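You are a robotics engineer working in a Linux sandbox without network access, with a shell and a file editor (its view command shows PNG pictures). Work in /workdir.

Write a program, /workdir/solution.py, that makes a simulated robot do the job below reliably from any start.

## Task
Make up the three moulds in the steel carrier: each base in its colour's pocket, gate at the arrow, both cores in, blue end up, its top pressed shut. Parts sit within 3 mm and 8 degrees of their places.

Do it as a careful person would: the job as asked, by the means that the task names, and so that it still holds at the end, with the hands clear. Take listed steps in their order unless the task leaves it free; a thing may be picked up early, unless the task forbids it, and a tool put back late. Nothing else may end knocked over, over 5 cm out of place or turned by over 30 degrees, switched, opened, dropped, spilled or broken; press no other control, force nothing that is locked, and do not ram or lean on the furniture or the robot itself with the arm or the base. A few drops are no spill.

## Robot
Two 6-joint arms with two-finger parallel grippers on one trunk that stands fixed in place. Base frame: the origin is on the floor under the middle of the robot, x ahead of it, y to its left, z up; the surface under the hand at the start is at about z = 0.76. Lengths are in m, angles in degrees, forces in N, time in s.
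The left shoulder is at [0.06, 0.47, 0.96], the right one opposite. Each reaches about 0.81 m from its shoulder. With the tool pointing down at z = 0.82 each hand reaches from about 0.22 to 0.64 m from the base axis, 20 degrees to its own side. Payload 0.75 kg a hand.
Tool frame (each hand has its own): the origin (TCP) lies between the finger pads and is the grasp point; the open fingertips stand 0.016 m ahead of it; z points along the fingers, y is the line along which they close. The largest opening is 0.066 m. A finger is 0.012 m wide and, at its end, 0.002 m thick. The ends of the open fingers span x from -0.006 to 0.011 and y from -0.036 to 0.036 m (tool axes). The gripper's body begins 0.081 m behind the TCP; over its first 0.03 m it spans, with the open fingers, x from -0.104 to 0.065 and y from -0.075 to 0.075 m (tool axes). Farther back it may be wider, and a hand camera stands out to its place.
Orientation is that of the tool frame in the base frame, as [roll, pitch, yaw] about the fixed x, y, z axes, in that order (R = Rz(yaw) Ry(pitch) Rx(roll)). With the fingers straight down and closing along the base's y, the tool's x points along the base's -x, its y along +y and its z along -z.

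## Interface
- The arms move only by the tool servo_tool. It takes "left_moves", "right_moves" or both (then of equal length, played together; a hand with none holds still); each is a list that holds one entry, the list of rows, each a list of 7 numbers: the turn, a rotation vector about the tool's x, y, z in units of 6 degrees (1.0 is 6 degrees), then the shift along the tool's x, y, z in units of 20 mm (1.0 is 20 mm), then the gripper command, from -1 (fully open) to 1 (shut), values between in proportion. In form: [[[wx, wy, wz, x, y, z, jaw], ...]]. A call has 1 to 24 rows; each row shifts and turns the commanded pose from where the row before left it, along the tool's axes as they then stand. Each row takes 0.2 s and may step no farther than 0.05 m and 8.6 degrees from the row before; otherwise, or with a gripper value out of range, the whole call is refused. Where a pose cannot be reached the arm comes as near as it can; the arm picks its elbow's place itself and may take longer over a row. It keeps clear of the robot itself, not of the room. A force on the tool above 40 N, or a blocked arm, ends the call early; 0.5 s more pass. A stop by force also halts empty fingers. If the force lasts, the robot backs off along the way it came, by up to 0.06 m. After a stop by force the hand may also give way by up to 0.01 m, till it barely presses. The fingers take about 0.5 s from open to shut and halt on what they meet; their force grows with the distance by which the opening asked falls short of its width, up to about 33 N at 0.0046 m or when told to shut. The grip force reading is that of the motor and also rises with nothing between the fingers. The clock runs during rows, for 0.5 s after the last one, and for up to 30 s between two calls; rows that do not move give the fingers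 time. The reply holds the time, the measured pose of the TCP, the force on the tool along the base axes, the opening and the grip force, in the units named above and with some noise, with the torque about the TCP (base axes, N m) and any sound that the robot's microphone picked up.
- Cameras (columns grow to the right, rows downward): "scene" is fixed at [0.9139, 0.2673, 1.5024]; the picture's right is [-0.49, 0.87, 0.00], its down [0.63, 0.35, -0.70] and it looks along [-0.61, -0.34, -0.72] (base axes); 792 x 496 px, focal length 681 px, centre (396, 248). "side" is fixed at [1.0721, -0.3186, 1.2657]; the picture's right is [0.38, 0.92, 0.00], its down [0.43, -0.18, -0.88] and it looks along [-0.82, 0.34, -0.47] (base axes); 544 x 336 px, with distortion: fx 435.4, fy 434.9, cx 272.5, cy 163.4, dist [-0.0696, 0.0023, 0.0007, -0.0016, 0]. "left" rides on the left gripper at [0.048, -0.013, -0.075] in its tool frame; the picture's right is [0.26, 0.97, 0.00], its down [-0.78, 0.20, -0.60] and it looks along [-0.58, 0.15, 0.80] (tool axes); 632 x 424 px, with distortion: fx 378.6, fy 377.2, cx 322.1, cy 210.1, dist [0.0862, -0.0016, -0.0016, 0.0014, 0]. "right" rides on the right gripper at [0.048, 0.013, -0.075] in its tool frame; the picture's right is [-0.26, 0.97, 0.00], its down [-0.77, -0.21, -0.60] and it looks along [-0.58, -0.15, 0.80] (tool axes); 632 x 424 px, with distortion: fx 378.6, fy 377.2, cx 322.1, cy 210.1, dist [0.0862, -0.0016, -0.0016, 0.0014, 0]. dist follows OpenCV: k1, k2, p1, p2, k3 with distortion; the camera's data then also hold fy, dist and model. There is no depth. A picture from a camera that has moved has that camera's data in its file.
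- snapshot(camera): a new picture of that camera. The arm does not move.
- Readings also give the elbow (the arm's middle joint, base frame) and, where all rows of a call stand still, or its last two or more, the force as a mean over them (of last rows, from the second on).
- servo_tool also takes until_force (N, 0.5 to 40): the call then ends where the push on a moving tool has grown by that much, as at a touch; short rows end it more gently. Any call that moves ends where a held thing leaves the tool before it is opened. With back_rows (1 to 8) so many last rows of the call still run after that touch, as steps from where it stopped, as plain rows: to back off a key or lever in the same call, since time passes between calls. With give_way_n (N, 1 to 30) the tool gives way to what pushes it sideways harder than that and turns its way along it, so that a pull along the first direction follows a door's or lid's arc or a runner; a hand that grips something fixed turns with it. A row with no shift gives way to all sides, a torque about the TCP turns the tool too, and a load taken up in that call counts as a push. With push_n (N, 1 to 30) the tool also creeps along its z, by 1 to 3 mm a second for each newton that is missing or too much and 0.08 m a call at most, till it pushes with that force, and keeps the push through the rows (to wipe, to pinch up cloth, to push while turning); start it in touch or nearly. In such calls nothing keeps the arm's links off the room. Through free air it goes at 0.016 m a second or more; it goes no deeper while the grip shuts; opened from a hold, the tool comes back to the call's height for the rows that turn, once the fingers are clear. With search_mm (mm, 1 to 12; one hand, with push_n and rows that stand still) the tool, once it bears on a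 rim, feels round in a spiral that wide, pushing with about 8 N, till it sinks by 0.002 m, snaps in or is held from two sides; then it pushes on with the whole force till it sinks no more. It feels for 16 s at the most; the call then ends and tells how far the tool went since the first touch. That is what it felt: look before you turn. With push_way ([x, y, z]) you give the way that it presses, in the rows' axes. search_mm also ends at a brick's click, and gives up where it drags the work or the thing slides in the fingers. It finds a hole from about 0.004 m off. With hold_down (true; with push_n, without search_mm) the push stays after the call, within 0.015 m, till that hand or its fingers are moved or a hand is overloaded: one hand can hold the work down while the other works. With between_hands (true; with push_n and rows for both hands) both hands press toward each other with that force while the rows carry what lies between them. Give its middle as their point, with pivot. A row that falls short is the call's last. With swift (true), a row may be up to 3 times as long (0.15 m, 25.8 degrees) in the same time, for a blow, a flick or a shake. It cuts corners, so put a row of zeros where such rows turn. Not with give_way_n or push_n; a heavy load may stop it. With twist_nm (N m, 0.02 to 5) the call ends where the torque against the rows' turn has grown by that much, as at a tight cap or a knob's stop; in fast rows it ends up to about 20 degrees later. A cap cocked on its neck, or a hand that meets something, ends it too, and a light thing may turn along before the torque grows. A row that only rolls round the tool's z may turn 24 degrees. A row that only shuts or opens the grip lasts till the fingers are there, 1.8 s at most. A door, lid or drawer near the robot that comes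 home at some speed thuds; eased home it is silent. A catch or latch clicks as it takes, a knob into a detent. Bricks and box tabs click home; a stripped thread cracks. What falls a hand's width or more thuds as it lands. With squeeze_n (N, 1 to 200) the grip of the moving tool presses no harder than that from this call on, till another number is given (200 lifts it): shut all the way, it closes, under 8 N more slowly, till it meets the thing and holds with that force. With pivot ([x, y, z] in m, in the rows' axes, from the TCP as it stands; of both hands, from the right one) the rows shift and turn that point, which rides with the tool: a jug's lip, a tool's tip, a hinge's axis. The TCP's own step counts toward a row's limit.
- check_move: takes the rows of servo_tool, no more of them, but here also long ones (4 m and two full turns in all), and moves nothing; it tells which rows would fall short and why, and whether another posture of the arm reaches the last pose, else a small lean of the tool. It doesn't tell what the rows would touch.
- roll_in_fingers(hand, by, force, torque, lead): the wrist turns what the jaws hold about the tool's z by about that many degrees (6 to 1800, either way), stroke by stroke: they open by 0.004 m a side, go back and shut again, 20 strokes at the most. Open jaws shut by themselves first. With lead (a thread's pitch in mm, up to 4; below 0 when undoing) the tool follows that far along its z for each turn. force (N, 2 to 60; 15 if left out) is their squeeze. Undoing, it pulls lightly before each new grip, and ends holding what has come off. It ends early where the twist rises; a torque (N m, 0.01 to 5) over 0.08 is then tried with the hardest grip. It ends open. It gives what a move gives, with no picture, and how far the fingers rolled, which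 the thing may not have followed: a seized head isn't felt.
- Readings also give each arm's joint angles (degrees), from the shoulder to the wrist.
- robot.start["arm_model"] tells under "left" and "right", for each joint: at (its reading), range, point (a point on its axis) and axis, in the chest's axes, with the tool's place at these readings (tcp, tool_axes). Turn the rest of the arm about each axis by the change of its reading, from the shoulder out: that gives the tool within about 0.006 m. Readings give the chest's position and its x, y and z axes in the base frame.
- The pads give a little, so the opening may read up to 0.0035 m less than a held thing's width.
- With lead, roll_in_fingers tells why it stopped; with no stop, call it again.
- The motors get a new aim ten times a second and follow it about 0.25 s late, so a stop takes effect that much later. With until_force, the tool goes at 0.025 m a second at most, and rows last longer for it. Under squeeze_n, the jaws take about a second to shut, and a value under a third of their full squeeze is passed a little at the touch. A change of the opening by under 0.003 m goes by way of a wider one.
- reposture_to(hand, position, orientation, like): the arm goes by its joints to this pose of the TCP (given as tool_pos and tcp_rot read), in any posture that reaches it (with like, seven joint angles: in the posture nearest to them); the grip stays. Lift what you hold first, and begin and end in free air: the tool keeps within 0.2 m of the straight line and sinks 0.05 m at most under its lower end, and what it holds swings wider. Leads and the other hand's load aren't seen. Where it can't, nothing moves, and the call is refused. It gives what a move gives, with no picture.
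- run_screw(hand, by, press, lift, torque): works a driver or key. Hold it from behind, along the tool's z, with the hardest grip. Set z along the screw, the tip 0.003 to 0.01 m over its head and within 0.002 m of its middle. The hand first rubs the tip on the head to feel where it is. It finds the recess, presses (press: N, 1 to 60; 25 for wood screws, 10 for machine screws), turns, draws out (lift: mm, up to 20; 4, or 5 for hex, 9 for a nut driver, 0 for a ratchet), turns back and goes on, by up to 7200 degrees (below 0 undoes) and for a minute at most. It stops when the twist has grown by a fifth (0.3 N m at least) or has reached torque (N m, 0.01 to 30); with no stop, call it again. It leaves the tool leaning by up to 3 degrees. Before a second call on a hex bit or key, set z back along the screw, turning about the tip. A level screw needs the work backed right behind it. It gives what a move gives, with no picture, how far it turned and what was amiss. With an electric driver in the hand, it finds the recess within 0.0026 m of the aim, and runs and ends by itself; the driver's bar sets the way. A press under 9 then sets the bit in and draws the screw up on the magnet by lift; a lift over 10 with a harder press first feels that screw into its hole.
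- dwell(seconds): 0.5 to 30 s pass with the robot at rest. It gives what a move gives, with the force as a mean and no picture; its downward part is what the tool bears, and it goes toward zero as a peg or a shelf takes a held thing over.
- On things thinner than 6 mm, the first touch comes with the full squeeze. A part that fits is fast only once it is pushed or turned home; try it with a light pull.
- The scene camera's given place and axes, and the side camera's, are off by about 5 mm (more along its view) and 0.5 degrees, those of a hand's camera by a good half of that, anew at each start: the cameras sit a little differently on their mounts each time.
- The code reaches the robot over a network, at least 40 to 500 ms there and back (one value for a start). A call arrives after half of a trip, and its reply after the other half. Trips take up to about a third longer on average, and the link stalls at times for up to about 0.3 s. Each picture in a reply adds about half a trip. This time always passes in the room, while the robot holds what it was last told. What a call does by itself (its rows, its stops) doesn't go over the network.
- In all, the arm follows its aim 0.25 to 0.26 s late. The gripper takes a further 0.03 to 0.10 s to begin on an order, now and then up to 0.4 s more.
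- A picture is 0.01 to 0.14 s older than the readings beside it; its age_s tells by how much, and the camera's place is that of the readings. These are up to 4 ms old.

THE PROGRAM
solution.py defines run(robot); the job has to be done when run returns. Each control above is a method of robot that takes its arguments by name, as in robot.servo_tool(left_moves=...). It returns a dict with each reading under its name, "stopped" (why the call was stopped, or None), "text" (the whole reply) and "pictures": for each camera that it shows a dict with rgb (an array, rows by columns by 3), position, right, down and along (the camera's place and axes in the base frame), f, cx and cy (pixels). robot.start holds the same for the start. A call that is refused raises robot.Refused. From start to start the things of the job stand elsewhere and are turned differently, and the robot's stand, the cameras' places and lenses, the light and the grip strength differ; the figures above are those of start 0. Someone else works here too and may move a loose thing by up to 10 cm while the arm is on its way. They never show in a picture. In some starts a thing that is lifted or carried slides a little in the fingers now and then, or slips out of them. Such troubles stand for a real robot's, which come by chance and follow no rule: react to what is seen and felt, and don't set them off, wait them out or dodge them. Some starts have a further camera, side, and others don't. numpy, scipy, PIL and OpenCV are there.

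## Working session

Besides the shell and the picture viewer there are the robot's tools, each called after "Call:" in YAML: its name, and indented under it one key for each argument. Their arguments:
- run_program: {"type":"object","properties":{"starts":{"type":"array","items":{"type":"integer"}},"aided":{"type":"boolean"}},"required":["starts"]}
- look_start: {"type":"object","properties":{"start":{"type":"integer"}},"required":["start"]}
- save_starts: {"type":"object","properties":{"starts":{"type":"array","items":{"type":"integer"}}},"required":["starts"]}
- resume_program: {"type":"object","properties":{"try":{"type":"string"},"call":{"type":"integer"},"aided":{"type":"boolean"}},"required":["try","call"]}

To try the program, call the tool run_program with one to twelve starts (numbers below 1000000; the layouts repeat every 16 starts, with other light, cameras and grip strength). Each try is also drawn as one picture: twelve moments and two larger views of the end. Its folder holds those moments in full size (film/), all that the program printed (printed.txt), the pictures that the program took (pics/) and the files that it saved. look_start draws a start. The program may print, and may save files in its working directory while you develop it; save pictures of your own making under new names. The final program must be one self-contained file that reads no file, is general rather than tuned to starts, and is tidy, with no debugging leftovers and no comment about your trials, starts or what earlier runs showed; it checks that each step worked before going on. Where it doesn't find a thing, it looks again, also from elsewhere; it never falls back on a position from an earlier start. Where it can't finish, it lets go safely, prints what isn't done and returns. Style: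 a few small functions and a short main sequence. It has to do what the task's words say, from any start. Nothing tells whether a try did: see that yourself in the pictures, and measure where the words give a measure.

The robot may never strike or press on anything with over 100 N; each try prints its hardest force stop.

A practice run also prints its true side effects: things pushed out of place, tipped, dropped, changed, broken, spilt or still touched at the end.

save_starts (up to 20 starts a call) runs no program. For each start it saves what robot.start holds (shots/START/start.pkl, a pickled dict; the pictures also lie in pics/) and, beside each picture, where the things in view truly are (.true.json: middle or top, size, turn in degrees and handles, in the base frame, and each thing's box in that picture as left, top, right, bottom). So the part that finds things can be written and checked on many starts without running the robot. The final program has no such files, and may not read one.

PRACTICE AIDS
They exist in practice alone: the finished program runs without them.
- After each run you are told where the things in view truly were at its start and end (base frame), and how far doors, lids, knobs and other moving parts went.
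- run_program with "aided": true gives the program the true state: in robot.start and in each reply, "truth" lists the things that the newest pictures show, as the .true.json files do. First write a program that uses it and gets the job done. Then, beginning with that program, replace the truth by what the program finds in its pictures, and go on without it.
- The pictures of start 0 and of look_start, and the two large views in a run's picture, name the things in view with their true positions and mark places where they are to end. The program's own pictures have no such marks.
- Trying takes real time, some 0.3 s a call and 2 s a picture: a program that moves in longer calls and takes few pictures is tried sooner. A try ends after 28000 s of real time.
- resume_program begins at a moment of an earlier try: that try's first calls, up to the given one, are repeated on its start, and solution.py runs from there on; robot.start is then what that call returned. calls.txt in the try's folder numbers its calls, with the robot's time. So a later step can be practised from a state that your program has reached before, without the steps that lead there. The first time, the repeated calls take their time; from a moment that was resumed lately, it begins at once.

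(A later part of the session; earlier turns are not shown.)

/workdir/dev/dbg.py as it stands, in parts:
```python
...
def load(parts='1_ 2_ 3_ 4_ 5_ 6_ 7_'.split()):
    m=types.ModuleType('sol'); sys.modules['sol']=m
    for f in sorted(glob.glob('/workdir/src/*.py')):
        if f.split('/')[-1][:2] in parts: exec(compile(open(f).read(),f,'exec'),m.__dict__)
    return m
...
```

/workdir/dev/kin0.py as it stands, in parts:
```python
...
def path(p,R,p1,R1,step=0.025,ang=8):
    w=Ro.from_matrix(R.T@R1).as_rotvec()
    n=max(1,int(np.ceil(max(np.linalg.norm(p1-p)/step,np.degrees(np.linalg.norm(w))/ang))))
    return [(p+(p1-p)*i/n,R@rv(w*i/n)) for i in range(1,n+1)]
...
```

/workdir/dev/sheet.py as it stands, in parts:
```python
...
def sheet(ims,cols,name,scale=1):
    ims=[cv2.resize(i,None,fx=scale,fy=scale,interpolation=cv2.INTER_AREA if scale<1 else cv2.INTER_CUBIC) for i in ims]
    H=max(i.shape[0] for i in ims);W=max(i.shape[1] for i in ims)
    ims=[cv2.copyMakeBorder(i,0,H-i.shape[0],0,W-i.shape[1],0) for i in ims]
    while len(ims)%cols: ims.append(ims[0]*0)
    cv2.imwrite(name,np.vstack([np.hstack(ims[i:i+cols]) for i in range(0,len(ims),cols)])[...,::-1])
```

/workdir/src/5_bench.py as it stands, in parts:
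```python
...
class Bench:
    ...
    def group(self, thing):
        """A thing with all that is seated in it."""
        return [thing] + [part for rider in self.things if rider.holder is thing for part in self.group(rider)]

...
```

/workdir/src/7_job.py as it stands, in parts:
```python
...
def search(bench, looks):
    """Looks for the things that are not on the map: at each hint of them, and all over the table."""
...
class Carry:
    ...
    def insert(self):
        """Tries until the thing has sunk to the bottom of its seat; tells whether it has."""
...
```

```bash
cd /workdir; awk '$1>=902 && $1<=1015' runs/011_start18/log.txt | cut -c1-200 | head -70; awk '$1>=1271 && $1<=1440' runs/011_start18/log.txt | cut -c1-200 | head -80
```

```text
 902     go l z97.6 err [ 0.   0.4  0.1] 0.1 F [-8.6  9.3 -0.2] w65.8 
 902   look 150 cast 0.82[-1.  -0.2  0. ] bapi 0.75[-0.4 -0.2  0.6] brbl 0.81[-0.3 -0.2  0.7]
 902     NEW narrow/bl [ 419.2   24.2   30.1] y83 t3 s0.78 in pink
 902   PLACED narrow/bl [ 419.2   24.2   30.1] y83 t3 s0.78 in pink [-0.  -0.   0.2 -1.4  0.4 -0.2] TRUE tilt 0 yaw -97.0 z 30 rel [15. -2.] est [14.5 -2.7] z 30.1
 902 MOVE left top/br [278.1 -31.7   8.9] y-81 t0 s1.00 -> brown [ 412.8  100.2] cost 1.33 tilt 0 1 w46 q [-46. -37.  64.  -1.  64. -38.] cpu 0.1
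 904     go l z96.4 err [-0.3 -1.4  1.6] 0.6 F [  5.2 -11.6  -1. ] w65.8 
 904   look 151 tobr 0.99[-0.1 -0.   0.3]
 904     identify top/br [277.9 -31.7   9.3] y-81 t0 s0.99 
 907     go l z44.4 err [-0.4 -1.1  1.9] 0.2 F [ 1.  -0.9  1.8] w55.5 
 907   look 152 tobr 0.97[ 0.2  0.1  0. ]
 909     go l z40.0 err [-0.5 -1.4  1. ] 0.3 F [ 1.  -2.4  1.3] w55.5 contact
 910     go l z35.0 err [-0.9 -1.   2. ] 0.3 F [ 0.5 -2.2  2.7] w55.5 contact
 911     go l z31.0 err [-0.8 -0.1  0.9] 0.2 F [-1.1  0.4  1.8] w55.5 contact
 913     go l z25.9 err [-0.6 -0.8  1.4] 0.3 F [ 0.3 -1.5  1.9] w55.5 contact
 914     go l z22.3 err [-0.5 -0.7  1.6] 0.2 F [-2.9  6.3  2.5] w55.5 contact
 916     jaw 0.0 -> 45.2 F33
 916   picked
 918     go l z53.9 err [-0.7 -0.3 -1.3] 0.2 F [-0.1  0.1 -4.8] w45.2 
 918     held 0.96 [-0.7  0.8 -0.6] [-0.1 -0.  -0.2]
 918   look 153 
 918     miss [  -0.7   -1.5 -164.7 -135.2 -132.1   -3.4] TRUE tilt 0 yaw -81.0 z 39 rel [-136. -132.] est [-135.1 -131.9] z 38.7
 920     go l z93.1 err [-1.  -0.1 -0.1] 0.3 F [ 0.6 -2.  -4. ] w45.2 
 928     go l z93.1 err [-0.1 -1.2  0.1] 0.4 F [ 7.5 -7.2 -2.1] w45.2 
 928     held 0.97 [ 0.1  0.1  0.2] [ 0.3 -0.2  0. ]
 928   look 154 cast 0.74[ 0.5  1.1  2.1] babr 0.91[ 0.4  1.   2.1] nabl 0.84[ 0.3  0.8  2.2] brbl 0.97[ 0.3  1.   2.1]
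 928     miss [-0.3  1.   0.4  0.  -1.9 34.9] TRUE tilt 1 yaw 84.0 z 79 rel [ 0. -1.] est [ 0.2 -1.5] z 79.1
 930     go l z75.4 err [ 0.3 -0.5 -0.5] 0.2 F [ 1.3 -0.6  2. ] w45.2 
 930     held 0.96 [ 0.  -0.1 -0.1] [ 0.1  0.2 -0. ]
 930   look 155 cast 0.78[-0.1  0.4  0. ] babr 0.91[-0.   0.3 -0. ] nabl 0.84[ 0.   0.3 -0.2] brbl 0.97[ 0.   0.3  0. ]
 930     miss [-0.4 -0.4  0.2  0.  -1.1 16.7] TRUE tilt 1 yaw 83.0 z 60 rel [ 0.  0.] est [ 0.2 -0.7] z 60.9
 932     go l z75.3 err [ 0.1 -0.2  0.4] 0.2 F [-6.4  5.9 -0.3] w45.2 
 932     held 0.96 [ 0.  -0.1 -0. ] [-0.   0.1  0. ]
 932   look 156 cast 0.82[ 0.  -0.4 -0. ] babr 0.91[ 0.  -0.4 -0. ] nabl 0.84[ 0.  -0.5 -0. ] brbl 0.97[ 0.  -0.4 -0. ]
 932     miss [-0.   0.1 -0.1  0.   0.1 17.4] TRUE tilt 1 yaw 83.0 z 61 rel [ 0.  1.] est [ 0.4  0.3] z 61.6
 934     go l z69.7 err [ 0.8 -0.   0.2] 0.2 F [ 1.3 -1.9  1.8] w45.2 contact
 935     go l z63.9 err [ 1.  -0.  -0.2] 0.2 F [ 2.2 -0.7  1.8] w45.2 contact
 937     go l z57.7 err [ 0.2 -0.2  0.3] 0.2 F [ 2.8 -1.9  2.8] w45.2 contact
 938     go l z55.3 err [ 0.3 -0.3  2.5] 0.1 F [-0.8  1.8  7. ] w45.2 contact
 938     held 0.96 [ 0.  -0.  -0.1] [ 0.   0.1  0.1]
 938   look 157 
 938     miss [-0.2  0.1  0.   0.3 -0.7 -0.3] TRUE tilt 1 yaw 83.0 z 43 rel [ 1.  0.] est [ 0.6 -0.5] z 43.9
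 941     jaw 55.8 -> 56.3 F0
 942     go l z87.7 err [ 0.  -0.7  0.4] 0.1 F [ 0.2  0.3 -4.4] w56.3 
 944     go l z103.4 err [ 0.6 -0.5  0.8] 0.3 F [ 6.2 -7.4 -1.4] w65.8 
 944   look 158 
 944     LOST narrow/bl [ 428.6   97.8   32.1] y83 t1 s0.00 in brown
 944     LOST broad/bl [ 407.9  101.2   32.2] y84 t1 s0.00 in brown
 944   PLACED top/br [ 412.6  100.1   44.2] y83 t1 s0.98 in brown [-0.3 -0.1 -0.  -0.9  0.6 -0. ] TRUE tilt 0 yaw 83.0 z 43 rel [-1.  0.] est [-0.5 -0.6] z 44.2
 944 SEARCH ['blue'] 0.397 0.028 0.13
 947     go l z130.0 err [ 0.1  0.8  1.4] 0.3 F [-5.8  8.7 -1.7] w65.8 
 947   look 159 cast 0.74[ 0.  -0.3 -0.9] bapi 0.91[ 0.7 -0.5 -2.3] brbl 0.81[ 0.7 -0.7 -2.3] nabl 0.60[ 0.7 -0.5 -2.3]
 947 SEARCH ['blue'] 0.429 0.098 0.13
 950     go l z130.0 err [ 0.  -0.4  1.2] 0.2 F [ 4.  -3.2 -1.8] w65.8 
 950   look 160 cast 0.76[-0.7  0.5  1.8] babr 0.92[-0.4  0.4  1.5] tobr 0.99[-0.2  0.3  1.2]
 950 SEARCH ['blue'] 0.447 -0.133 0.13
 954     go l z220.0 err [ 1.3  1.4  1.5] 0.2 F [ 4.5 -4.4 -0.1] w65.8 
 959     go r z130.0 err [ 0.2 -0.8 -1. ] 0.3 F [-4.9 -4.6 -0.4] w65.8 
 959   look 161 
 959 SEARCH ['blue'] 0.437 0.171 0.13
 964     go r z220.0 err [ 0.3 -0.9  1. ] 0.2 F [ 4.4  2.9  0.2] w65.8 
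 967     go l z130.0 err [ 1.4  0.4  0.2] 0.3 F [-6.3  5.5  0.8] w65.8 
 967   look 162 cast 0.72[ 0.7  0.3 -1.1] bapu 0.77[ 0.8  0.4 -1.1] brbl 0.95[ 0.8  0.4 -1.1] nabl 0.99[ 1.   0.4 -1.2]
 967 SEARCH ['blue'] 0.343 -0.156 0.13
 972     go l z220.0 err [ 0.   1.   1.3] 0.4 F [ 4.2 -3.7 -0.3] w65.8 
 976     go r z130.0 err [-0.5  0.3  0.8] 0.4 F [-2.6 -2.   2.2] w65.8 
 976   look 163 
 976 SEARCH ['blue'] 0.345 -0.209 0.13
 978     go r z130.0 err [-1.4 -0.2  0.1] 0.4 F [ 4.9  4.2 -0.6] w65.8 
 978   look 164 
 978 SEARCH ['blue'] 0.392 -0.235 0.13
1271    STOP stopped in row 8 (left hand): the force on the tool passed its limit at 40 N (the readings are from after the stop); the commanded pose is now the measured one
1271     go l z210.0 err [-59.  -43.3  19. ] 9.2 F [ 1.9 -2.3  1.9] w65.8 
1271   look 200 
1271 MOVE right top/pi [ 286.6 -215.    10. ] y1 t0 s1.00 -> pink [ 405.3   26.9] cost 1.96 tilt 20 18 w46 q [  61.  -19.   30.  -17.   75. -109.] cpu 0.0
1274     go l z220.0 err [-0.4  1.6 -2.3] 0.2 F [ 4.8 -2.9  1.5] w65.8 
1278     go r z104.2 err [ 2.   2.6 -4.2] 0.5 F [-3.1 -4.3  0.7] w65.8 
1278   look 201 topi 1.00[ 0.3  1.2  0.5]
1278     identify top/pi [ 286.9 -214.    10.6] y1 t0 s0.99 
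1281     go r z43.9 err [ 1.1  0.5 -2. ] 0.3 F [-1.6 -4.1  1.4] w55.8 
1281   look 202 topi 1.00[ 0.2 -0.   0.3]
1283     go r z36.0 err [ 0.6  1.3 -1.2] 0.3 F [ 0.4  1.3  1.8] w55.8 contact
1284     go r z28.8 err [-0.2  1.2 -1.8] 0.4 F [ 1.   0.5  2.4] w55.8 contact
1285     go r z22.1 err [-0.5  1.  -1.3] 0.4 F [ 0.2  0.   2.4] w55.8 contact
1287     jaw 0.0 -> 45.2 F33
1287   picked
1289     go r z50.5 err [-1.8 -0.9 -5.5] 0.8 F [ 0.6  0.6 -5. ] w45.2 
1289     held 0.99 [ 0.1  0.7  0. ] [-0.7  0.3 -0.1]
1289   look 203 
1289     miss [  -1.5   -3.8  -82.4 -120.4 -242.2   -7.5] TRUE tilt 1 yaw 1.0 z 35 rel [-119. -243.] est [-119.8 -241.4] z 35.4
1291     go r z98.3 err [-1.2 -0.2 -3.8] 0.7 F [ 0.4 -0.9 -4. ] w45.2 
1295     go r z98.3 err [-1.  -2.7 -4.7] 0.8 F [ -5.9 -11.9  -1.1] w45.2 
1295     held 1.00 [-0.1 -0.1 -0.1] [ 0.2 -0.2  0. ]
1295   look 204 
1295     miss [-0.3  0.6 -0.1 -0.5 -2.7 40.2] TRUE tilt 4 yaw 83.0 z 82 rel [ 2. -2.] est [ 0.5 -1.8] z 83.2
1297     go r z69.8 err [-1.5 -1.6 -5.2] 0.9 F [-1.5 -2.9  0.7] w45.2 
1298     go r z69.8 err [-1.7 -1.3 -8. ] 0.6 F [ 0.   1.  -3.6] w45.2 
1300     go r z69.8 err [-0.4  0.   1.3] 0.1 F [ 7.3 12.1 -1.4] w45.2 
1300     held 1.00 [-0.1 -0.1  0.1] [ 0.3 -0.2 -0. ]
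1300   look 205 
1300     miss [ 0.3  0.1 -0.1 -0.2  0.1 18. ] TRUE tilt 4 yaw 83.0 z 60 rel [ 2.  1.] est [ 0.8  1. ] z 61.0
1301     go r z64.9 err [-0.3  1.6  2.2] 0.4 F [-2.6 -2.5  1.8] w45.2 contact
1303     go r z61.1 err [ 0.8  1.4  4.2] 0.6 F [-4.7 -4.9  6.7] w45.2 contact
1304     go r z59.3 err [ 0.5  1.6  5.5] 0.8 F [-1.1  2.1  9.8] w45.2 contact
1304     held 0.99 [-0.  0. -0.] [ 0.1  0.   0.1]
1304   look 206 
1304     miss [ 0.5 -0.6  0.3  1.7  1.6 11.6] TRUE tilt 3 yaw 83.0 z 54 rel [ 3.  3.] est [ 2.5  2.4] z 54.5
1306     go r z58.4 err [ 0.5  1.7  6.3] 0.6 F [-2.7 -3.3  6.5] w45.2 contact
1306     held 0.99 [-0. -0.  0.] [-0.1 -0.1 -0. ]
1306   look 207 
1306     miss [ 0.6 -0.5  0.   1.4  1.8 11.5] TRUE tilt 3 yaw 83.0 z 53 rel [ 3.  3.] est [ 2.3  2.5] z 54.4
1308     go r z58.3 err [ 0.5  1.7  6.3] 0.6 F [-2.4 -2.3  6.7] w45.2 contact
1308     held 0.99 [ 0.  0. -0.] [-0. -0. -0.]
1308   look 208 
1308     miss [ 0.7 -0.5 -0.   1.4  1.8 11.3] TRUE tilt 3 yaw 83.0 z 53 rel [ 3.  3.] est [ 2.2  2.6] z 54.3
1310     go r z69.9 err [-0.5  0.   0.3] 0.2 F [-1.4 -2.  -3.6] w45.2 
1310     held 1.00 [ 0.  0.  0.] [-0.1  0.1 -0. ]
1310   look 209 
1310     miss [-0.1 -0.2 -0.1  0.4 -0.  17.5] TRUE tilt 3 yaw 83.0 z 59 rel [ 3.  1.] est [ 1.3  0.9] z 60.4
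1312     go r z64.4 err [-0.8 -0.1 -2.5] 0.2 F [-0.9  0.8  2.4] w45.2 contact
1313     go r z55.9 err [-0.7  0.6  0.7] 0.3 F [-2.6 -3.9  2.9] w45.2 contact
1314     go r z50.6 err [-1.3  0.7  4.5] 0.2 F [-4.7 -6.4  5.8] w45.2 contact
1316     go r z49.9 err [-1.2  1.2  4.9] 0.7 F [-2.4 -0.3  8.5] w45.2 contact
1316     held 0.83 [ 0.   0.1 -0.1] [ 0.1  0.   0. ]
1316   look 210 
1316     miss [ 0.6 -0.2 -0.4 -0.3  1.5  2.1] TRUE tilt 3 yaw 83.0 z 44 rel [ 2.  1.] est [ 0.6  2.2] z 45.0
1317     go r z49.8 err [-1.   1.1  4.8] 0.4 F [-6.5 -6.4  9.9] w45.2 contact
1317     held 0.83 [ 0.  0. -0.] [-0.1  0.1 -0. ]
1317   look 211 
1317     miss [ 0.3 -0.4 -0.  -0.2  1.4  2.2] TRUE tilt 3 yaw 83.0 z 44 rel [ 2.  1.] est [ 0.6  2.2] z 45.1
1319     go r z49.8 err [-1.2  1.2  4.9] 0.3 F [-5.3 -5.6  7.9] w45.2 contact
1319     held 0.83 [-0. -0.  0.] [ 0. -0.  0.]
1319   look 212 
1319     miss [ 0.3 -0.3  0.1 -0.4  1.3  1.7] TRUE tilt 3 yaw 83.0 z 44 rel [ 2.  1.] est [ 0.5  2.1] z 44.7
1321     jaw 55.8 -> 56.2 F0
1323     go r z81.1 err [ 1.5 -1.9 -2.1] 0.4 F [-1.  -0.3 -4.4] w56.2 
1325     go r z103.4 err [-0.3 -0.5 -1.2] 0.2 F [-5.7 -9.  -0.4] w65.9 
1325   look 213 
1325     LOST narrow/bl [ 419.4   23.5   30.2] y83 t3 s0.00 in pink
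1325   PLACED top/pi [ 404.5   26.7   44.1] y85 t3 s0.91 in pink [-0.3 -0.3  1.6 -0.8  1.1  1.1] TRUE tilt 0 yaw 84.0 z 43 rel [ 0.  0.] est [-0.3  0.2] z 44.1
1325 SEARCH ['blue'] 0.300 0.480 0.21
1335     go r z220.0 err [ 1.3  0.2  2.1] 0.5 F [ 4.3  1.9  2.7] w65.9 
1341     go l z210.0 err [ 0.7 -0.5  0.4] 0.4 F [ 3.9 -1.  -0.1] w65.8 
1341   look 214 
1341 SEARCH ['blue'] 0.300 -0.480 0.21
1346     go l z220.0 err [ 0.8 -1.1  0. ] 0.2 F [-3.6  2.6 -2.1] w65.8 
1351     go r z210.0 err [-0.3 -0.2  1.2] 0.5 F [ 4.5  0.8  0.7] w65.9 
1351   look 215 
1351 SEARCH ['blue'] 0.397 0.028 0.13
1356     go r z220.0 err [ 1.4 -0.8  1. ] 0.2 F [-3.8 -1.8 -2.5] w65.9 
1359     go l z130.0 err [-0.3 -0.3  1.1] 0.2 F [-5.5  7.4  0. ] w65.8 
```

```bash
cd /workdir; ls shots | tr '\n' ' '; ls shots/0 shots/0/pics; python3 - <<'E'
import json,glob,collections
for s in range(16):
    D={}
    for f in glob.glob(f'shots/{s}/pics/*.true.json'):
        T=json.load(open(f)); T=T['things'] if isinstance(T,dict) else T
        for t in T:
            if any(w in t['name'] for w in('mould base','mould top','core')) and not ('purple mould base' in t['name']): continue
            D[t['name']]=t
    print(s,'; '.join('%s %s'%(k[:14],[round(c*100) for c in (v.get('centre') or v.get('top') or v.get('middle'))]) for k,v in sorted(D.items())))
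E
grep -h LOST runs/011*/log.txt runs/009*/log.txt | grep -v ' in ' | head -20
```

```text
0 1 10 11 12 13 14 15 2 3 4 5 6 7 8 9 shots/0:
pics
start.pkl

shots/0/pics:
000_left.json
000_left.png
000_left.true.json
000_right.json
000_right.png
000_right.true.json
000_scene.json
000_scene.png
000_scene.true.json
000_side.json
000_side.png
000_side.true.json
0 bench scale ta [63, -22, 78]; purple mould b [39, 26, 77]; steel mould ca [50, 13, 77]
1 purple mould b [44, 36, 77]; steel mould ca [44, 20, 77]; wax ring [59, 9, 77]
2 bench scale ta [53, -22, 78]; purple mould b [27, 25, 77]; rubber stamp [54, -34, 80]; steel mould ca [41, 10, 77]
3 bench scale ta [53, -22, 78]; purple mould b [28, 33, 77]; steel mould ca [42, 13, 77]; wax ring [54, 4, 77]
4 purple mould b [40, 37, 77]; steel mould ca [46, 18, 77]; wax ring [59, 9, 77]
5 bench scale ta [58, -28, 78]; purple mould b [38, 22, 77]; steel mould ca [46, 4, 77]; wax ring [60, 3, 77]
6 purple mould b [43, 31, 77]; steel mould ca [45, 8, 77]; wax ring [59, 4, 77]
7 bench scale ta [58, -18, 78]; purple mould b [36, 33, 77]; steel mould ca [44, 15, 77]; wax ring [59, 9, 77]
8 purple mould b [30, 35, 77]; steel mould ca [45, 14, 77]; wax ring [59, 9, 77]
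9 purple mould b [34, 38, 77]; steel mould ca [46, 16, 77]; wax ring [60, 13, 77]
10 purple mould b [34, 28, 77]; steel mould ca [39, 11, 77]; talc tin [55, 20, 77]; talc tin lid [55, 20, 78]; wax ring [55, 8, 77]
11 bench scale ta [53, -22, 78]; purple mould b [32, 28, 77]; rubber stamp [54, -34, 80]; steel mould ca [41, 8, 77]
12 bench scale ta [58, -18, 78]; purple mould b [34, 28, 77]; steel mould ca [45, 18, 77]; talc tin lid [60, 25, 78]
13 purple mould b [32, 36, 77]; steel mould ca [40, 13, 77]; talc tin lid [55, 20, 78]; wax ring [55, 8, 77]
14 bench scale ta [58, -18, 78]; purple mould b [46, 36, 77]; rubber stamp [59, -29, 80]; steel mould ca [46, 14, 77]
15 bench scale ta [63, -12, 78]; purple mould b [44, 41, 77]; rubber stamp [64, -24, 80]; steel mould ca [50, 20, 77]
1881     LOST top/pu [ 325.2   90.2   49.1] y-0 t1 s0.15
2133     LOST top/br [ 443.1   38.8   60. ] y-98 t1 s0.33
2244     LOST top/br [ 457.1   40.3   44.2] y-97 t0 s0.30
3073     LOST top/br [ 460.8   36.8   38. ] y87 t175 s0.30
 157     LOST base/br [ 322.3   71.1   12.9] y-94 t1 s0.00
1361     LOST top/pi [ 317.9   68.2   35. ] y-0 t1 s0.34
 425     LOST narrow/bl [508.8 -68.1   7.7] y-89 t90 s0.00
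```

```bash
cd /workdir; python3 - <<'E'
import glob,re
for f in sorted(glob.glob('runs/011*/log.txt')+glob.glob('runs/009*/log.txt')):
    cur=None;out=[];prev=''
    for l in open(f):
        if ' MOVE ' in l and 'NO MOVE' not in l:
            m=re.match(r'\s*(\d+) MOVE (\w+) (\S+) .*-> (\w+)',l); cur=m.group(3)[:2] if m.group(4)!='spot' else None
            if cur: out.append(' |'+cur+m.group(2)[0])
        if ' go ' in l: prev=l
        if cur and ' miss ' in l and 'contact' in prev:
            v=[float(x) for x in re.search(r'\[(.*?)\]',l).group(1).split()]; F=float(re.search(r'F \[(.*?)\]',prev).group(1).split()[2])
            out.append('%.0f'%v[5]+('(%.0f)'%F if cur=='to' else ''))
    print(f[5:16],' '.join(out))
E
```

```text
009_start0/  |bal  |bal  |bal  |nal  |nal  |nal 15 15 15 12 7 3 3  |brl  |brl  |brl 15 9  |tol  |tol  |tol
009_start4/  |bal 2 2 2  |bal  |bal 7 7 8 8  |nal  |nal 15  |brl 16  |nal  |brl  |brl  |tol  |tol  |tol
009_start9/  |bal  |bal  |bal  |nal  |brl 14  |nal  |nal  |nal  |brl  |brl  |tol  |tol  |tol
011_start17  |bal 1  |bal 1  |bal -1  |nal 1  |brl 0  |brl -0  |nal 17 16 15 15 11 0  |nal 17 17 17 16 15 15 15 4 3 5 3 3 -0  |brl 15 0  |tol 2(9)  |tol 12(9) 3(9) 2(14) 10(13) 10(10) 10(14) 10(8) 10(10) 10(11) 10(7) 10(15) 10(15) 10(8) 9(10) 9(9) 10(6) 10(12) 10(11) 10(7) 10(12) 10(15) 10(10) 10(13) 11(1)  |tol 8(12) 8(8) 9(11) 10(16) 10(16) 10(16) 8(12) 9(7) 9(7) 9(14) 8(16) 8(14) 10(12) 10(9) 9(11) 10(10) 10(9) 10(13) 10(12) 10(7) 9(12) 9(6) 8(12) 8(5)  |tol -1(8)
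011_start18  |bal 0  |bal 2  |bal -1  |brr -2 2 0  |brl 14 -1  |nal -1  |bal  |bal 2  |brr 15 15 15 2 -0  |brl 15 14 -0  |nal 15 14 -1  |nal 15 1  |tol -0(7)  |tol 1(14)  |tor 12(10) 12(6) 11(7) 2(8) 2(10) 2(8)
011_start19  |bal 8 7 1  |bal 9 8 8 8 8 8 9 9  |bal 8 2  |bal 0  |nal 17 17 18 17 18 18 18 17  |nal -0  |nal 14 13 -1  |brr 12 7 6  |bal -0  |brl -2  |nar 3 2 0  |brl 1  |brl 11 0  |tol 1(10)  |tol 1(8)  |tol 13(6) 14(6) 2(16) 2(16) 2(16) 3(9) 2(12) 2(13) 10(7) 9(9) 9(12) 10(8) 10(6) 10(6) 9(15) 9(15) 5(6) 10(7) 10(12) 9(10)  |tol -2(1)
011_start21  |bal -0  |bal 2 2  |bal 3 2 0  |bar 6 7 0  |nar -0  |brr -1  |nar -0  |nal -2  |brl -0  |brl 1  |tor 2(17) 2(14) 2(16) 11(3) 10(9) 11(4) 10(7) 10(11) 11(4) 10(11) 10(4) 10(8) 11(6) 10(6) 10(6) 11(-2) 11(-1) 10(14) 11(5) 11(7) 10(7) 10(7) 10(12) 10(10)  |tor 10(9) 10(11) 10(12) 10(9) 10(9) 10(1) 10(8) 10(6) 10(6) 10(12) 10(5) 10(7) 10(12) 10(5) 10(10) 10(7) 9(-2) 10(-1) 13(6) 2(13) 2(8) 2(11)  |tor 14(9) 13(12) 14(9) 14(7) 14(7) 14(7) 13(7) 13(10)  |tor 14(4) 14(10) 14(6) 18(-3) 14(8) 14(12) 14(4) 14(8)  |tor 15(12) 15(10) 16(9) 15(11) 16(10) 16(8) 16(11) 17(10)  |tol 1(2)  |tol 8(10) 8(14) 8(17) 8(7) 8(11) 7(18) 8(6) 8(15) 8(7) 8(13) 8(15) 8(13) 8(6) 8(15) 8(16) 8(14) 8(19) 8(1) 8(13) 8(12) 7(9) 8(9) 8(6) 8(7)  |tol -1(5)  |tor 6(10) 6(10) 6(7) 6(1) 6(6) 6(7) 6(7) 6(12) 6(13) 7(4) 6(6) 6(9) 14(-3) 6(5) 7(2) 6(8) 6(6) 6(3) 6(8) 6(13) 6(10) 6(7)  |tor 11(-1) 6(6) 7(7) 6(8) 6(6) 6(8) 13(-4) 22(-1) 7(2) 7(3) 6(5) 20(-1) 23(-1) 27(-1)
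011_start22  |bal 7 1  |bal  |bal 6 -0  |bal 8 8 8 8 8 0  |nar 0  |brr 21 9 -0  |nal 0  |nal 15 15 15 16 16 16 15 16 16 16 16 16 15 15 14 0  |brl 16 15 11 10 0  |brl 17 16 6 -0  |tol 0(8)  |tor 14(5) 14(6) 4(8) 4(11) 4(11) 3(12) 3(13) 3(13) 11(6) 9(5) 11(4) 3(6) 3(6) 3(7) 15(-0) 15(0)  |tor 2(6)  |tol 1(6)
011_start23  |bal 1  |bal 1  |bal -1  |nal 0  |brl 13 -2  |nar 15 -0  |brl 0  |nal 1  |brl 15 6 -0  |tol -1(4)  |tol  |tol 0(9)  |tol 14(14) 14(16) 11(12) 4(14) 4(18) 10(15) 11(9) 11(10) 4(14) 4(15) 4(14) 11(16) 10(18) 10(18) 11(13) 11(14) 11(13) 11(16) 11(16) 11(15)  |bal 4 4 4 4 4 4 4 3 3 4 4 4 4 4 4 4 4 4 4 4 4 4 4 4
011_start24  |bal 0  |bal 8 8 8 7 8 0  |bal 2  |nal -1  |nal -0  |brl -0  |nal -0  |brl -1  |brl -2  |tol 0(6)  |tol 9(6) -1(3)  |tol -0(6)
011_start27  |bal 0  |bal 2  |bal 0  |nar 1  |brr 1  |nal 16 6 1  |brl 15 14 -1  |brl 15 15 15 -2  |nal -1  |tol -2(2)  |tor 2(12)  |tol 1(8)
```

```bash
cd /workdir; ls runs/011_start21 runs/011_start21/film | head -40; ls shots/*/pics/*side.png; cat dev/sheet.py
```

```text
runs/011_start21:
calls.txt
film
film.png
log.txt
o
pics
printed.txt
solution.py
survey.pkl

runs/011_start21/film:
00_0s.png
01_92s.png
02_159s.png
03_314s.png
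04_597s.png
05_816s.png
06_1116s.png
07_1373s.png
08_1874s.png
09_2561s.png
10_2844s.png
11_3183s.png
shots/0/pics/000_side.png
shots/1/pics/000_side.png
shots/10/pics/000_side.png
shots/11/pics/000_side.png
shots/12/pics/000_side.png
shots/13/pics/000_side.png
shots/14/pics/000_side.png
shots/15/pics/000_side.png
shots/2/pics/000_side.png
shots/3/pics/000_side.png
shots/4/pics/000_side.png
shots/5/pics/000_side.png
shots/6/pics/000_side.png
shots/7/pics/000_side.png
shots/8/pics/000_side.png
shots/9/pics/000_side.png
import cv2,numpy as np
def sheet(ims,cols,name,scale=1):
    ims=[cv2.resize(i,None,fx=scale,fy=scale,interpolation=cv2.INTER_AREA if scale<1 else cv2.INTER_CUBIC) for i in ims]
    H=max(i.shape[0] for i in ims);W=max(i.shape[1] for i in ims)
    ims=[cv2.copyMakeBorder(i,0,H-i.shape[0],0,W-i.shape[1],0) for i in ims]
    while len(ims)%cols: ims.append(ims[0]*0)
    cv2.imwrite(name,np.vstack([np.hstack(ims[i:i+cols]) for i in range(0,len(ims),cols)])[...,::-1])
```

```bash
cd /workdir; python3 - <<'E'
import sys;sys.path.insert(0,'dev')
from sheet import *
import glob
r=lambda f:cv2.imread(f)[...,::-1]
fs=['runs/011_start17/film/00_0s.png']+['shots/14/pics/000_side.png','shots/14/pics/000_scene.png']+glob.glob('runs/011_start17/film/01*')
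print([r(f).shape for f in fs])
sheet([r(f) for f in fs],2,'v/z.png',0.9)
E
```

```text
[(400, 640, 3), (336, 544, 3), (496, 792, 3), (400, 640, 3)]
```

View /workdir/v/z.png

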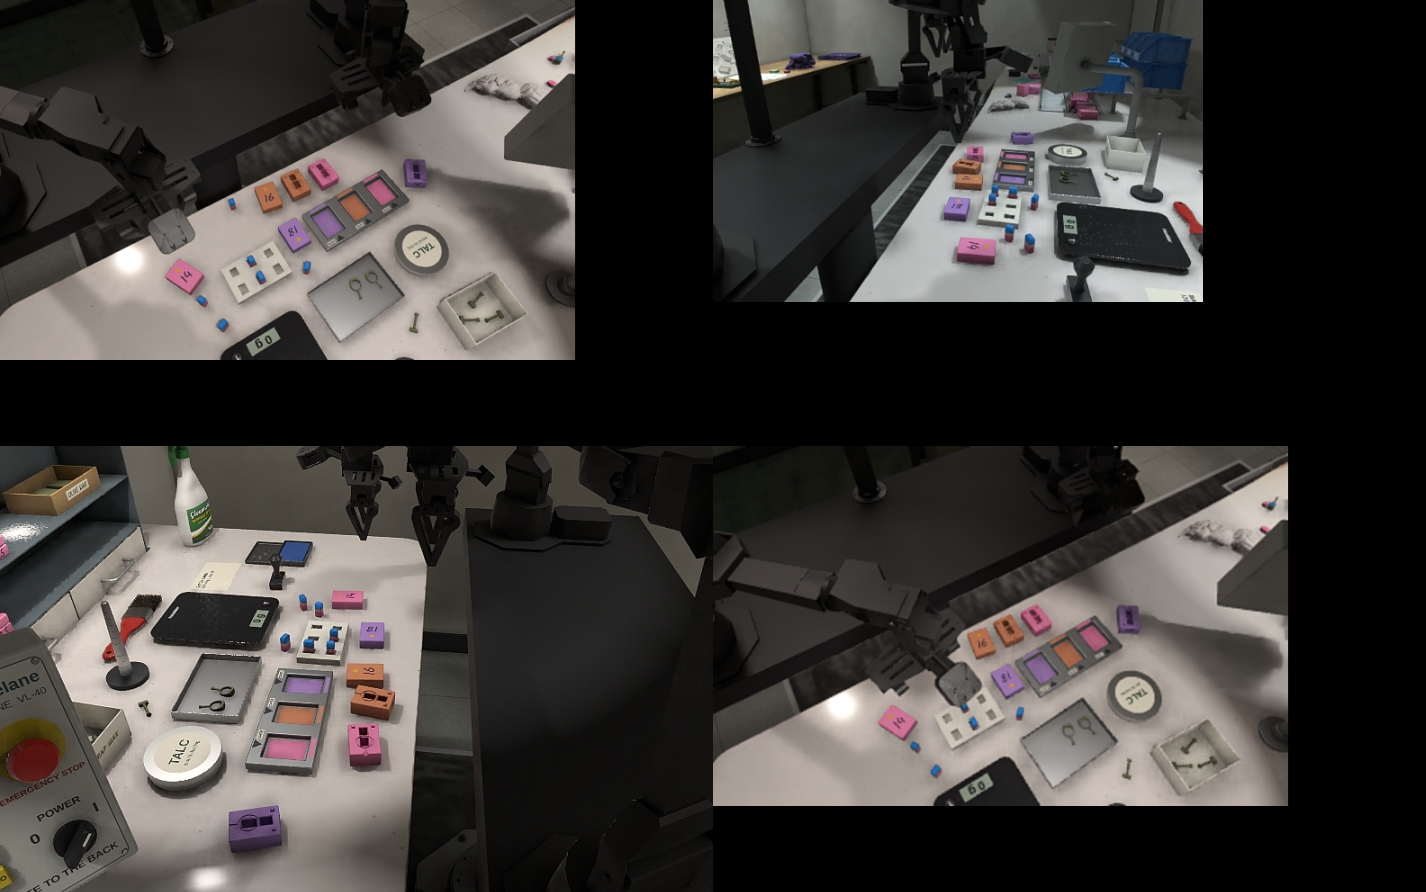

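```bash
cd /workdir; python3 - <<'E'
import json,numpy as np,cv2
def ray(f,u,v):
    c=json.load(open(f)); K=np.array([[c['f'],0,c['cx']],[0,c.get('fy',c['f']),c['cy']],[0,0,1]])
    x,y=cv2.undistortPoints(np.array([[[u,v]]],float),K,np.array(c.get('dist',[0]*5),float))[0,0]
    d=x*np.array(c['right'])+y*np.array(c['down'])+np.array(c['along']); return np.array(c['position']),d/np.linalg.norm(d)
def tri(*R):
    A=sum(np.eye(3)-np.outer(d,d) for p,d in R); b=sum((np.eye(3)-np.outer(d,d))@p for p,d in R); X=np.linalg.solve(A,b)
    return X.round(3),[round(np.linalg.norm(np.cross(X-p,d)),4) for p,d in R]
P='shots/14/pics/000_'
print(json.load(open(P+'scene.json')))
print(tri(ray(P+'scene.json',152,451),ray(P+'side.json',371,91)))
print(tri(ray(P+'scene.json',42,203),ray(P+'side.json',389,27)))
E
```

```text
{'position': [0.2681, 0.7637, 1.3698], 'right': [-0.9916, -0.1294, 0.0], 'down': [-0.0796, 0.6104, -0.7881], 'along': [0.102, -0.7815, -0.6156], 'f': 612.9, 'cx': 396.0, 'cy': 248.0, 'age_s': 0.08}
(array([0.511, 0.5  , 0.935]), [np.float64(0.0084), np.float64(0.0084)])
(array([0.555, 0.445, 1.131]), [np.float64(0.0033), np.float64(0.0033)])
```

```bash
cd /workdir; f=$(grep -l 'LOST base/br \[ 322' runs/011*/log.txt); echo $f; awk '$1>=140 && $1<=200' $f | grep -v ' go ' | cut -c1-170 | head -30; grep -h 'NOT PICKED' -B7 runs/011*/log.txt runs/009*/log.txt | grep -E 'identify|NOT P|jaw' | cut -c1-120 | head -30
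```

```text
runs/011_start22/log.txt
 142     jaw 55.8 -> 56.1 F0
 144   look 32 cast 0.57[ 0.1  0.2 -0.1]
 144     NEW base/pi [ 436.3  152.5   19.8] y-85 t0 s0.92 in steel
 144   PLACED base/pi [ 436.3  152.5   19.8] y-85 t0 s0.92 in steel [ 0.2  0.2 -0.2  0.7 -0.2  0.6] TRUE tilt 0 yaw -85.0 z 20 rel [-11.  72.] est [-11.1  72.5] z 19.8
 144 MOVE left base/br [ 322.3   70.7   13. ] y-94 t1 s0.95 -> steel [ 443.5   79.6] cost 1.78 tilt 1 0 w46 q [-46. -29.  52.   0.  66. 127.] cpu 0.0
 155   look 33 babr 0.94[-0.1  0.4  0. ]
 155     identify base/br [ 322.3   71.1   12.9] y-94 t1 s0.95 
 157   look 34 
 157     LOST base/br [ 322.3   71.1   12.9] y-94 t1 s0.00
 158   NOT PICKED
 158 SEARCH ['brown'] 0.322 0.071 0.13
 168   look 35 cast 0.96[-0.  -0.3 -0.2]
 168 SEARCH ['brown'] 0.326 0.146 0.13
 170   look 36 cast 0.96[-0.3  0.2  0.3]
 170     NEW base/br [ 340.8  166.2   13.5] y-89 t1 s0.97
 170 MOVE left base/br [ 340.8  166.2   13.5] y-89 t1 s0.97 -> steel [ 443.2   79.5] cost 1.78 tilt 1 0 w46 q [-46. -29.  52.  -0.  66. 128.] cpu 0.0
 180   look 37 cast 0.89[-0.1 -0.1 -0.7] babr 0.94[ 0.1 -0.3 -0.3]
 180     identify base/br [ 341.   165.9   13.1] y-90 t1 s0.95 
 182   look 38 babr 0.92[ 0.   0.1  0. ]
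 190     jaw 0.0 -> 45.2 F33
 190   picked
 191     held 0.82 [-1.1  0.6 -0.1] [-0.6 -0.4 -0.2]
 191   look 39 
 191     miss [   0.     0.8   -5.2 -103.4   86.9   21.8] TRUE tilt 0 yaw -90.0 z 43 rel [-108.   86.] est [-107.3   86.6] z 41.3
 195     held 0.80 [ 0.  -0.   0.1] [ 0.1  0.   0. ]
 195   look 40 cast 0.84[ 0.4 -0.6  0.1]
 195     miss [-0.7  0.7  0.5  0.2  1.8 51.5] TRUE tilt 1 yaw -85.0 z 72 rel [-4.  1.] est [-3.8  1.6] z 71.1
 434     identify None 
 434   NOT PICKED
 155     identify base/br [ 322.3   71.1   12.9] y-94 t1 s0.95 
 158   NOT PICKED
 740     identify top/pu [313.5 -90.2   9.6] y-89 t0 s1.00 
 747   NOT PICKED
 243     identify narrow/bl [387.3 -74.3  15.6] y120 t1 s0.85 
 248   NOT PICKED
```

```bash
cd /workdir; python3 - <<'E'
import sys;sys.path.insert(0,'dev')
from sheet import *
r=lambda f:cv2.imread(f)[...,::-1]
sheet([r('runs/011_start18/o/%03d.jpg'%i) for i in (155,205,51,213)],2,'v/z.png',0.9)
E
```

```text
(no output)
```

View /workdir/v/z.png

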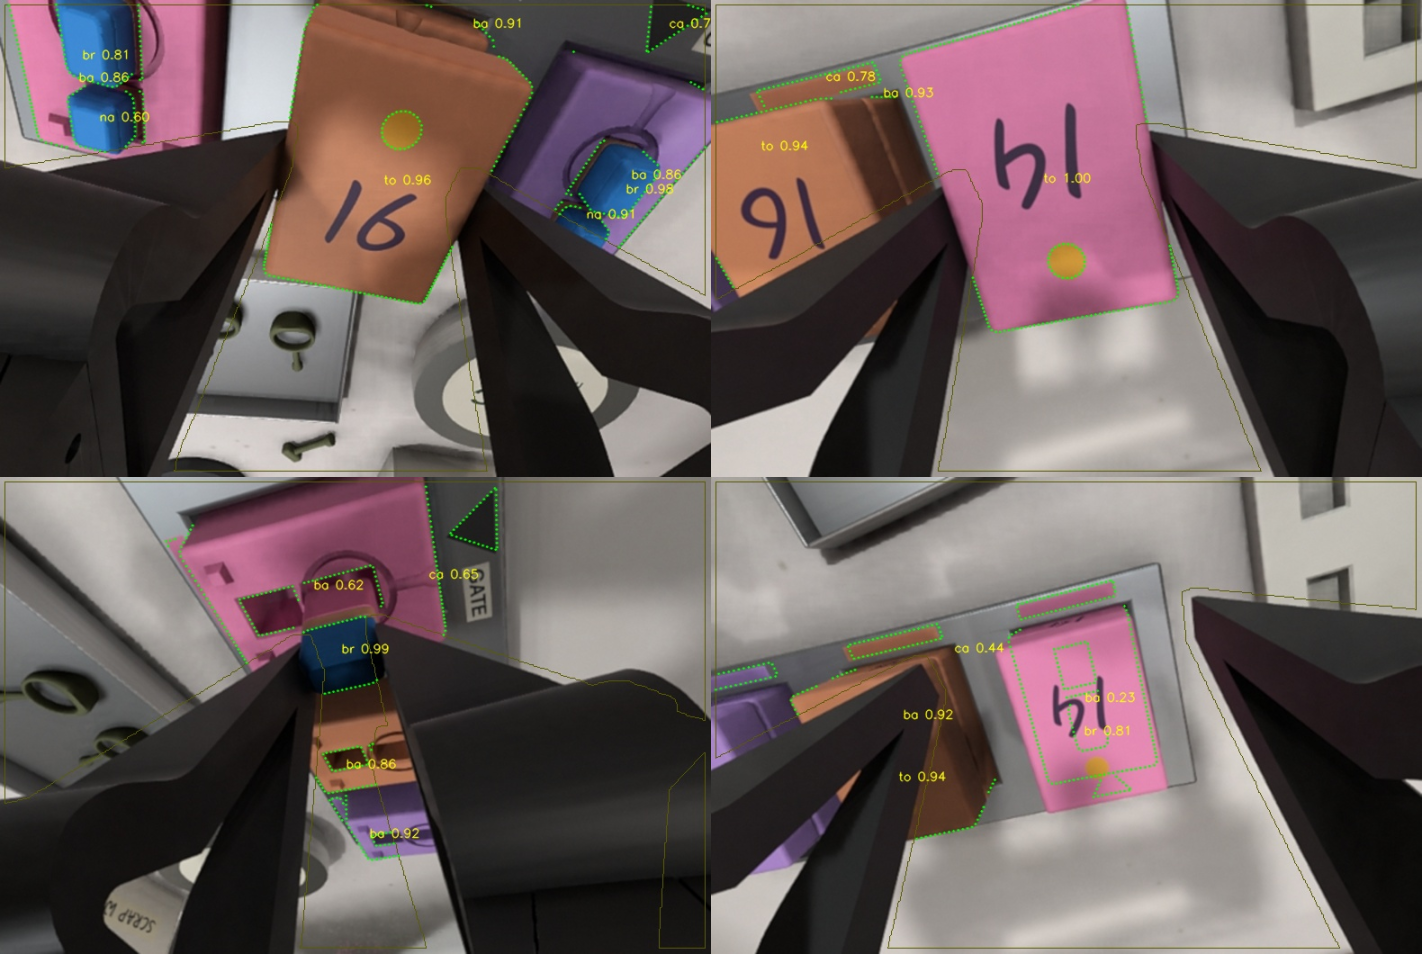

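```bash
cd /workdir; for s in 18 24 27; do grep -B8 PRESS runs/011_start$s/log.txt | grep -E 'contact|PRESS' | sed -E 's/ +/ /g' | awk '{printf "%s | ", $0; if ($0 ~ /PRESS/) print ""}' | sed -E 's/[0-9]+ go //g; s/contact//g; s/w[0-9.]+//g' ; done
```

```text
l z64.3 err [ 0. 0.1 4.8] 0.1 F [-1.7 4.1 9.6]   | l z60.3 err [ 0.1 0.1 8.2] 0.3 F [-2.9 3. 16. ]   | l z56.3 err [ 0.3 -0.2 12.1] 0.3 F [-4.2 3.5 23.7]   | l z52.3 err [ 0.3 -0.5 16.1] 0.4 F [-6.3 6.3 28.6]   | 1009 PRESS brown True  | 
l z62.4 err [-0.1 -0.7 6.3] 0.2 F [-2. 1.2 17.9]   | l z58.4 err [ 0. -0.8 10.2] 0.4 F [-3.5 0.7 22.2]   | l z54.4 err [ 0.2 -0.9 14.1] 0.7 F [-5.6 3.4 27.9]   | 1211 PRESS purple True  | 
l z62.3 err [-0.8 0.4 6.4] 0.2 F [-4.5 3.3 10.6]   | l z58.3 err [-0.7 0.2 10.2] 0.1 F [-6.2 6.6 15. ]   | l z54.3 err [-0.4 -0.2 14. ] 0.1 F [-4.4 4.8 22.8]   | l z50.3 err [-0.3 -0.7 17.9] 0.6 F [-4.5 5.4 25.4]   | 1434 PRESS pink True  | 
 l z63.0 err [-0.1 0.4 4.2] 0.3 F [-4.5 5.2 8.9]   |  l z59.0 err [ 0.1 0.1 8.1] 0.3 F [-4.6 5. 14.1]   |  l z55.0 err [ 0.3 -0.1 11.9] 0.4 F [-5.4 5.9 21.1]   |  l z51.0 err [ 0.7 -0.1 16.1] 0.6 F [-6.8 6.8 27.2]   |  803 PRESS brown True  | 
l z64.0 err [-0.8 -0.4 4.5] 0.3 F [-7.7 8.3 1.7]   | l z60.0 err [ 1.6 -1.6 8.6] 0.9 F [-9.2 7.8 5. ]   | l z56.0 err [ 1.8 -1.9 12.4] 0.9 F [ 0.2 -0.7 13.8]   | l z52.0 err [ 2. -2.1 16.3] 1.2 F [-8.3 7.4 17. ]   | l z48.0 err [ 2.3 -2.2 20.2] 1.4 F [-6.5 9. 18.2]   | l z44.0 err [ 2.8 -2.4 24.1] 1.5 F [-6.4 8.9 24.9]   | 1014 PRESS purple True  | 
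l z63.8 err [ 0.9 0.7 3.9] 0.5 F [-4.3 1.5 8.1]   | l z59.8 err [ 1. 0.4 7. ] 0.5 F [-2.6 2.7 13.6]   | l z55.8 err [ 1.7 -0. 10.6] 0.6 F [-3.6 4.9 22.4]   | l z51.8 err [ 2. -0.4 14.4] 1.0 F [-7.4 4.2 30.4]   | 1314 PRESS pink True  | 
 l z65.0 err [-0.5 -1.5 3.8] 0.2 F [ 0.5 -2.4 8.7]   |  l z61.0 err [-0.1 -2. 6.9] 0.3 F [-2.8 1.3 11.8]   |  l z57.0 err [ 0.1 -2.1 10.7] 0.4 F [-3. 3.9 17. ]   |  l z53.0 err [ 0. -2.1 14.5] 1.1 F [-10.1 9. 19.7]   |  l z49.0 err [ 2.2 -4.2 18.4] 1.7 F [-14.1 14.4 20.4]   |  l z45.0 err [ 2.3 -4.2 22.3] 2.0 F [-6. 5.1 29.5]   |  839 PRESS brown True  | 
l z62.6 err [-0. -1.1 6.4] 0.4 F [-0.2 -1.4 8.6]   | l z58.6 err [-0.3 -1.3 9.8] 0.4 F [-7. 8.5 11. ]   | l z54.6 err [-0.2 -1.5 13.6] 0.5 F [-9.3 12.9 16.6]   | l z50.6 err [-0.2 -1.5 17.5] 0.6 F [-6.8 8.9 20.9]   | l z46.6 err [-0. -1.5 21.4] 0.9 F [-4.9 6.5 26.4]   | 1022 PRESS purple True  | 
l z62.9 err [-0.7 0.4 4.5] 0.3 F [ 0.7 0.8 13.2]   | l z58.9 err [-0.4 0.3 8.5] 0.3 F [-13.1 11.9 15.2]   | l z54.9 err [ 1.2 -1.4 12.3] 0.6 F [-10.5 11.1 17.7]   | l z50.9 err [ 1.2 -1.2 16.1] 1.1 F [-5. 4.7 29.7]   | 1299 PRESS pink True  | 
```

```bash
cd /workdir; python3 - <<'E'
import glob,re,collections,numpy as np
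H=collections.defaultdict(list)
for f in sorted(glob.glob('runs/011*/log.txt')+glob.glob('runs/009*/log.txt')):
    prev='';cur=None
    for l in open(f):
        if ' MOVE ' in l and 'NO MOVE' not in l: cur=re.match(r'\s*(\d+) MOVE (\w+) (\S+)',l).group(3)[:2]
        if ' go ' in l: prev=l
        if ' held ' in l and 'STOP' not in l and 'TEXT' not in l:
            s=float(l.split()[2]); v=[float(x) for b in re.findall(r'\[(.*?)\]',l) for x in b.split()]
            H[cur,'contact' in prev].append(s)
            if 'contact' not in prev and (s<0.55 or max(map(abs,v))>4): print(f[5:16],cur,l.rstrip())
for k,v in sorted(H.items()): print(k,len(v),np.percentile(v,[0,2,10,50]).round(2))
E
```

```text
009_start0/ ba  115     held 0.66 [  0.3   1.6  12.3] [-0.5 -1.6 -0.1]
009_start0/ na  534     held 0.53 [ 0.1  0.4 -0.1] [ 0.  -0.2 -0.5]
009_start4/ na  395     held 0.87 [-1.4 -0.3 -0.7] [ 0.2  4.7 -0.1]
009_start9/ to  749     held 0.99 [-1.9  0.   5.1] [-3.5 -0.1  0.1]
009_start9/ to  851     held 0.99 [-0.1  0.1  5.7] [-0.2  0.3  0.4]
011_start17 to 1520     held 0.97 [-0.3  0.1  5.3] [-1.3 -0.3  0.2]
011_start18 br  300     held 0.94 [ 0.5 -0.6 -8.2] [-0.4 -8.6  0.6]
011_start21 ba  169     held 0.84 [-0.4 -0.3  4.8] [ 0.   0.8  0. ]
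011_start22 ba  259     held 0.88 [-1.   0.1  6.2] [-0.4 -0.3 -0. ]
011_start22 to  932     held 0.96 [ 0.2  0.2  4.1] [ 0.2 -0.4  0.1]
011_start23 to 1266     held 0.93 [ 3.5 -0.2 -5.3] [-30.8  -0.6   3.1]
011_start23 ba 1465     held 0.45 [-0.1  1.   0.7] [ 2.7  2.2 -0.9]
('ba', False) 246 [0.45 0.57 0.7  0.8 ]
('ba', True) 86 [0.56 0.56 0.57 0.78]
('br', False) 225 [0.64 0.67 0.74 0.91]
('br', True) 60 [0.   0.63 0.7  0.91]
('na', False) 257 [0.53 0.75 0.83 0.93]
('na', True) 82 [0.   0.46 0.82 0.98]
('to', False) 442 [0.66 0.82 0.94 0.97]
('to', True) 261 [0.73 0.88 0.95 0.98]
```

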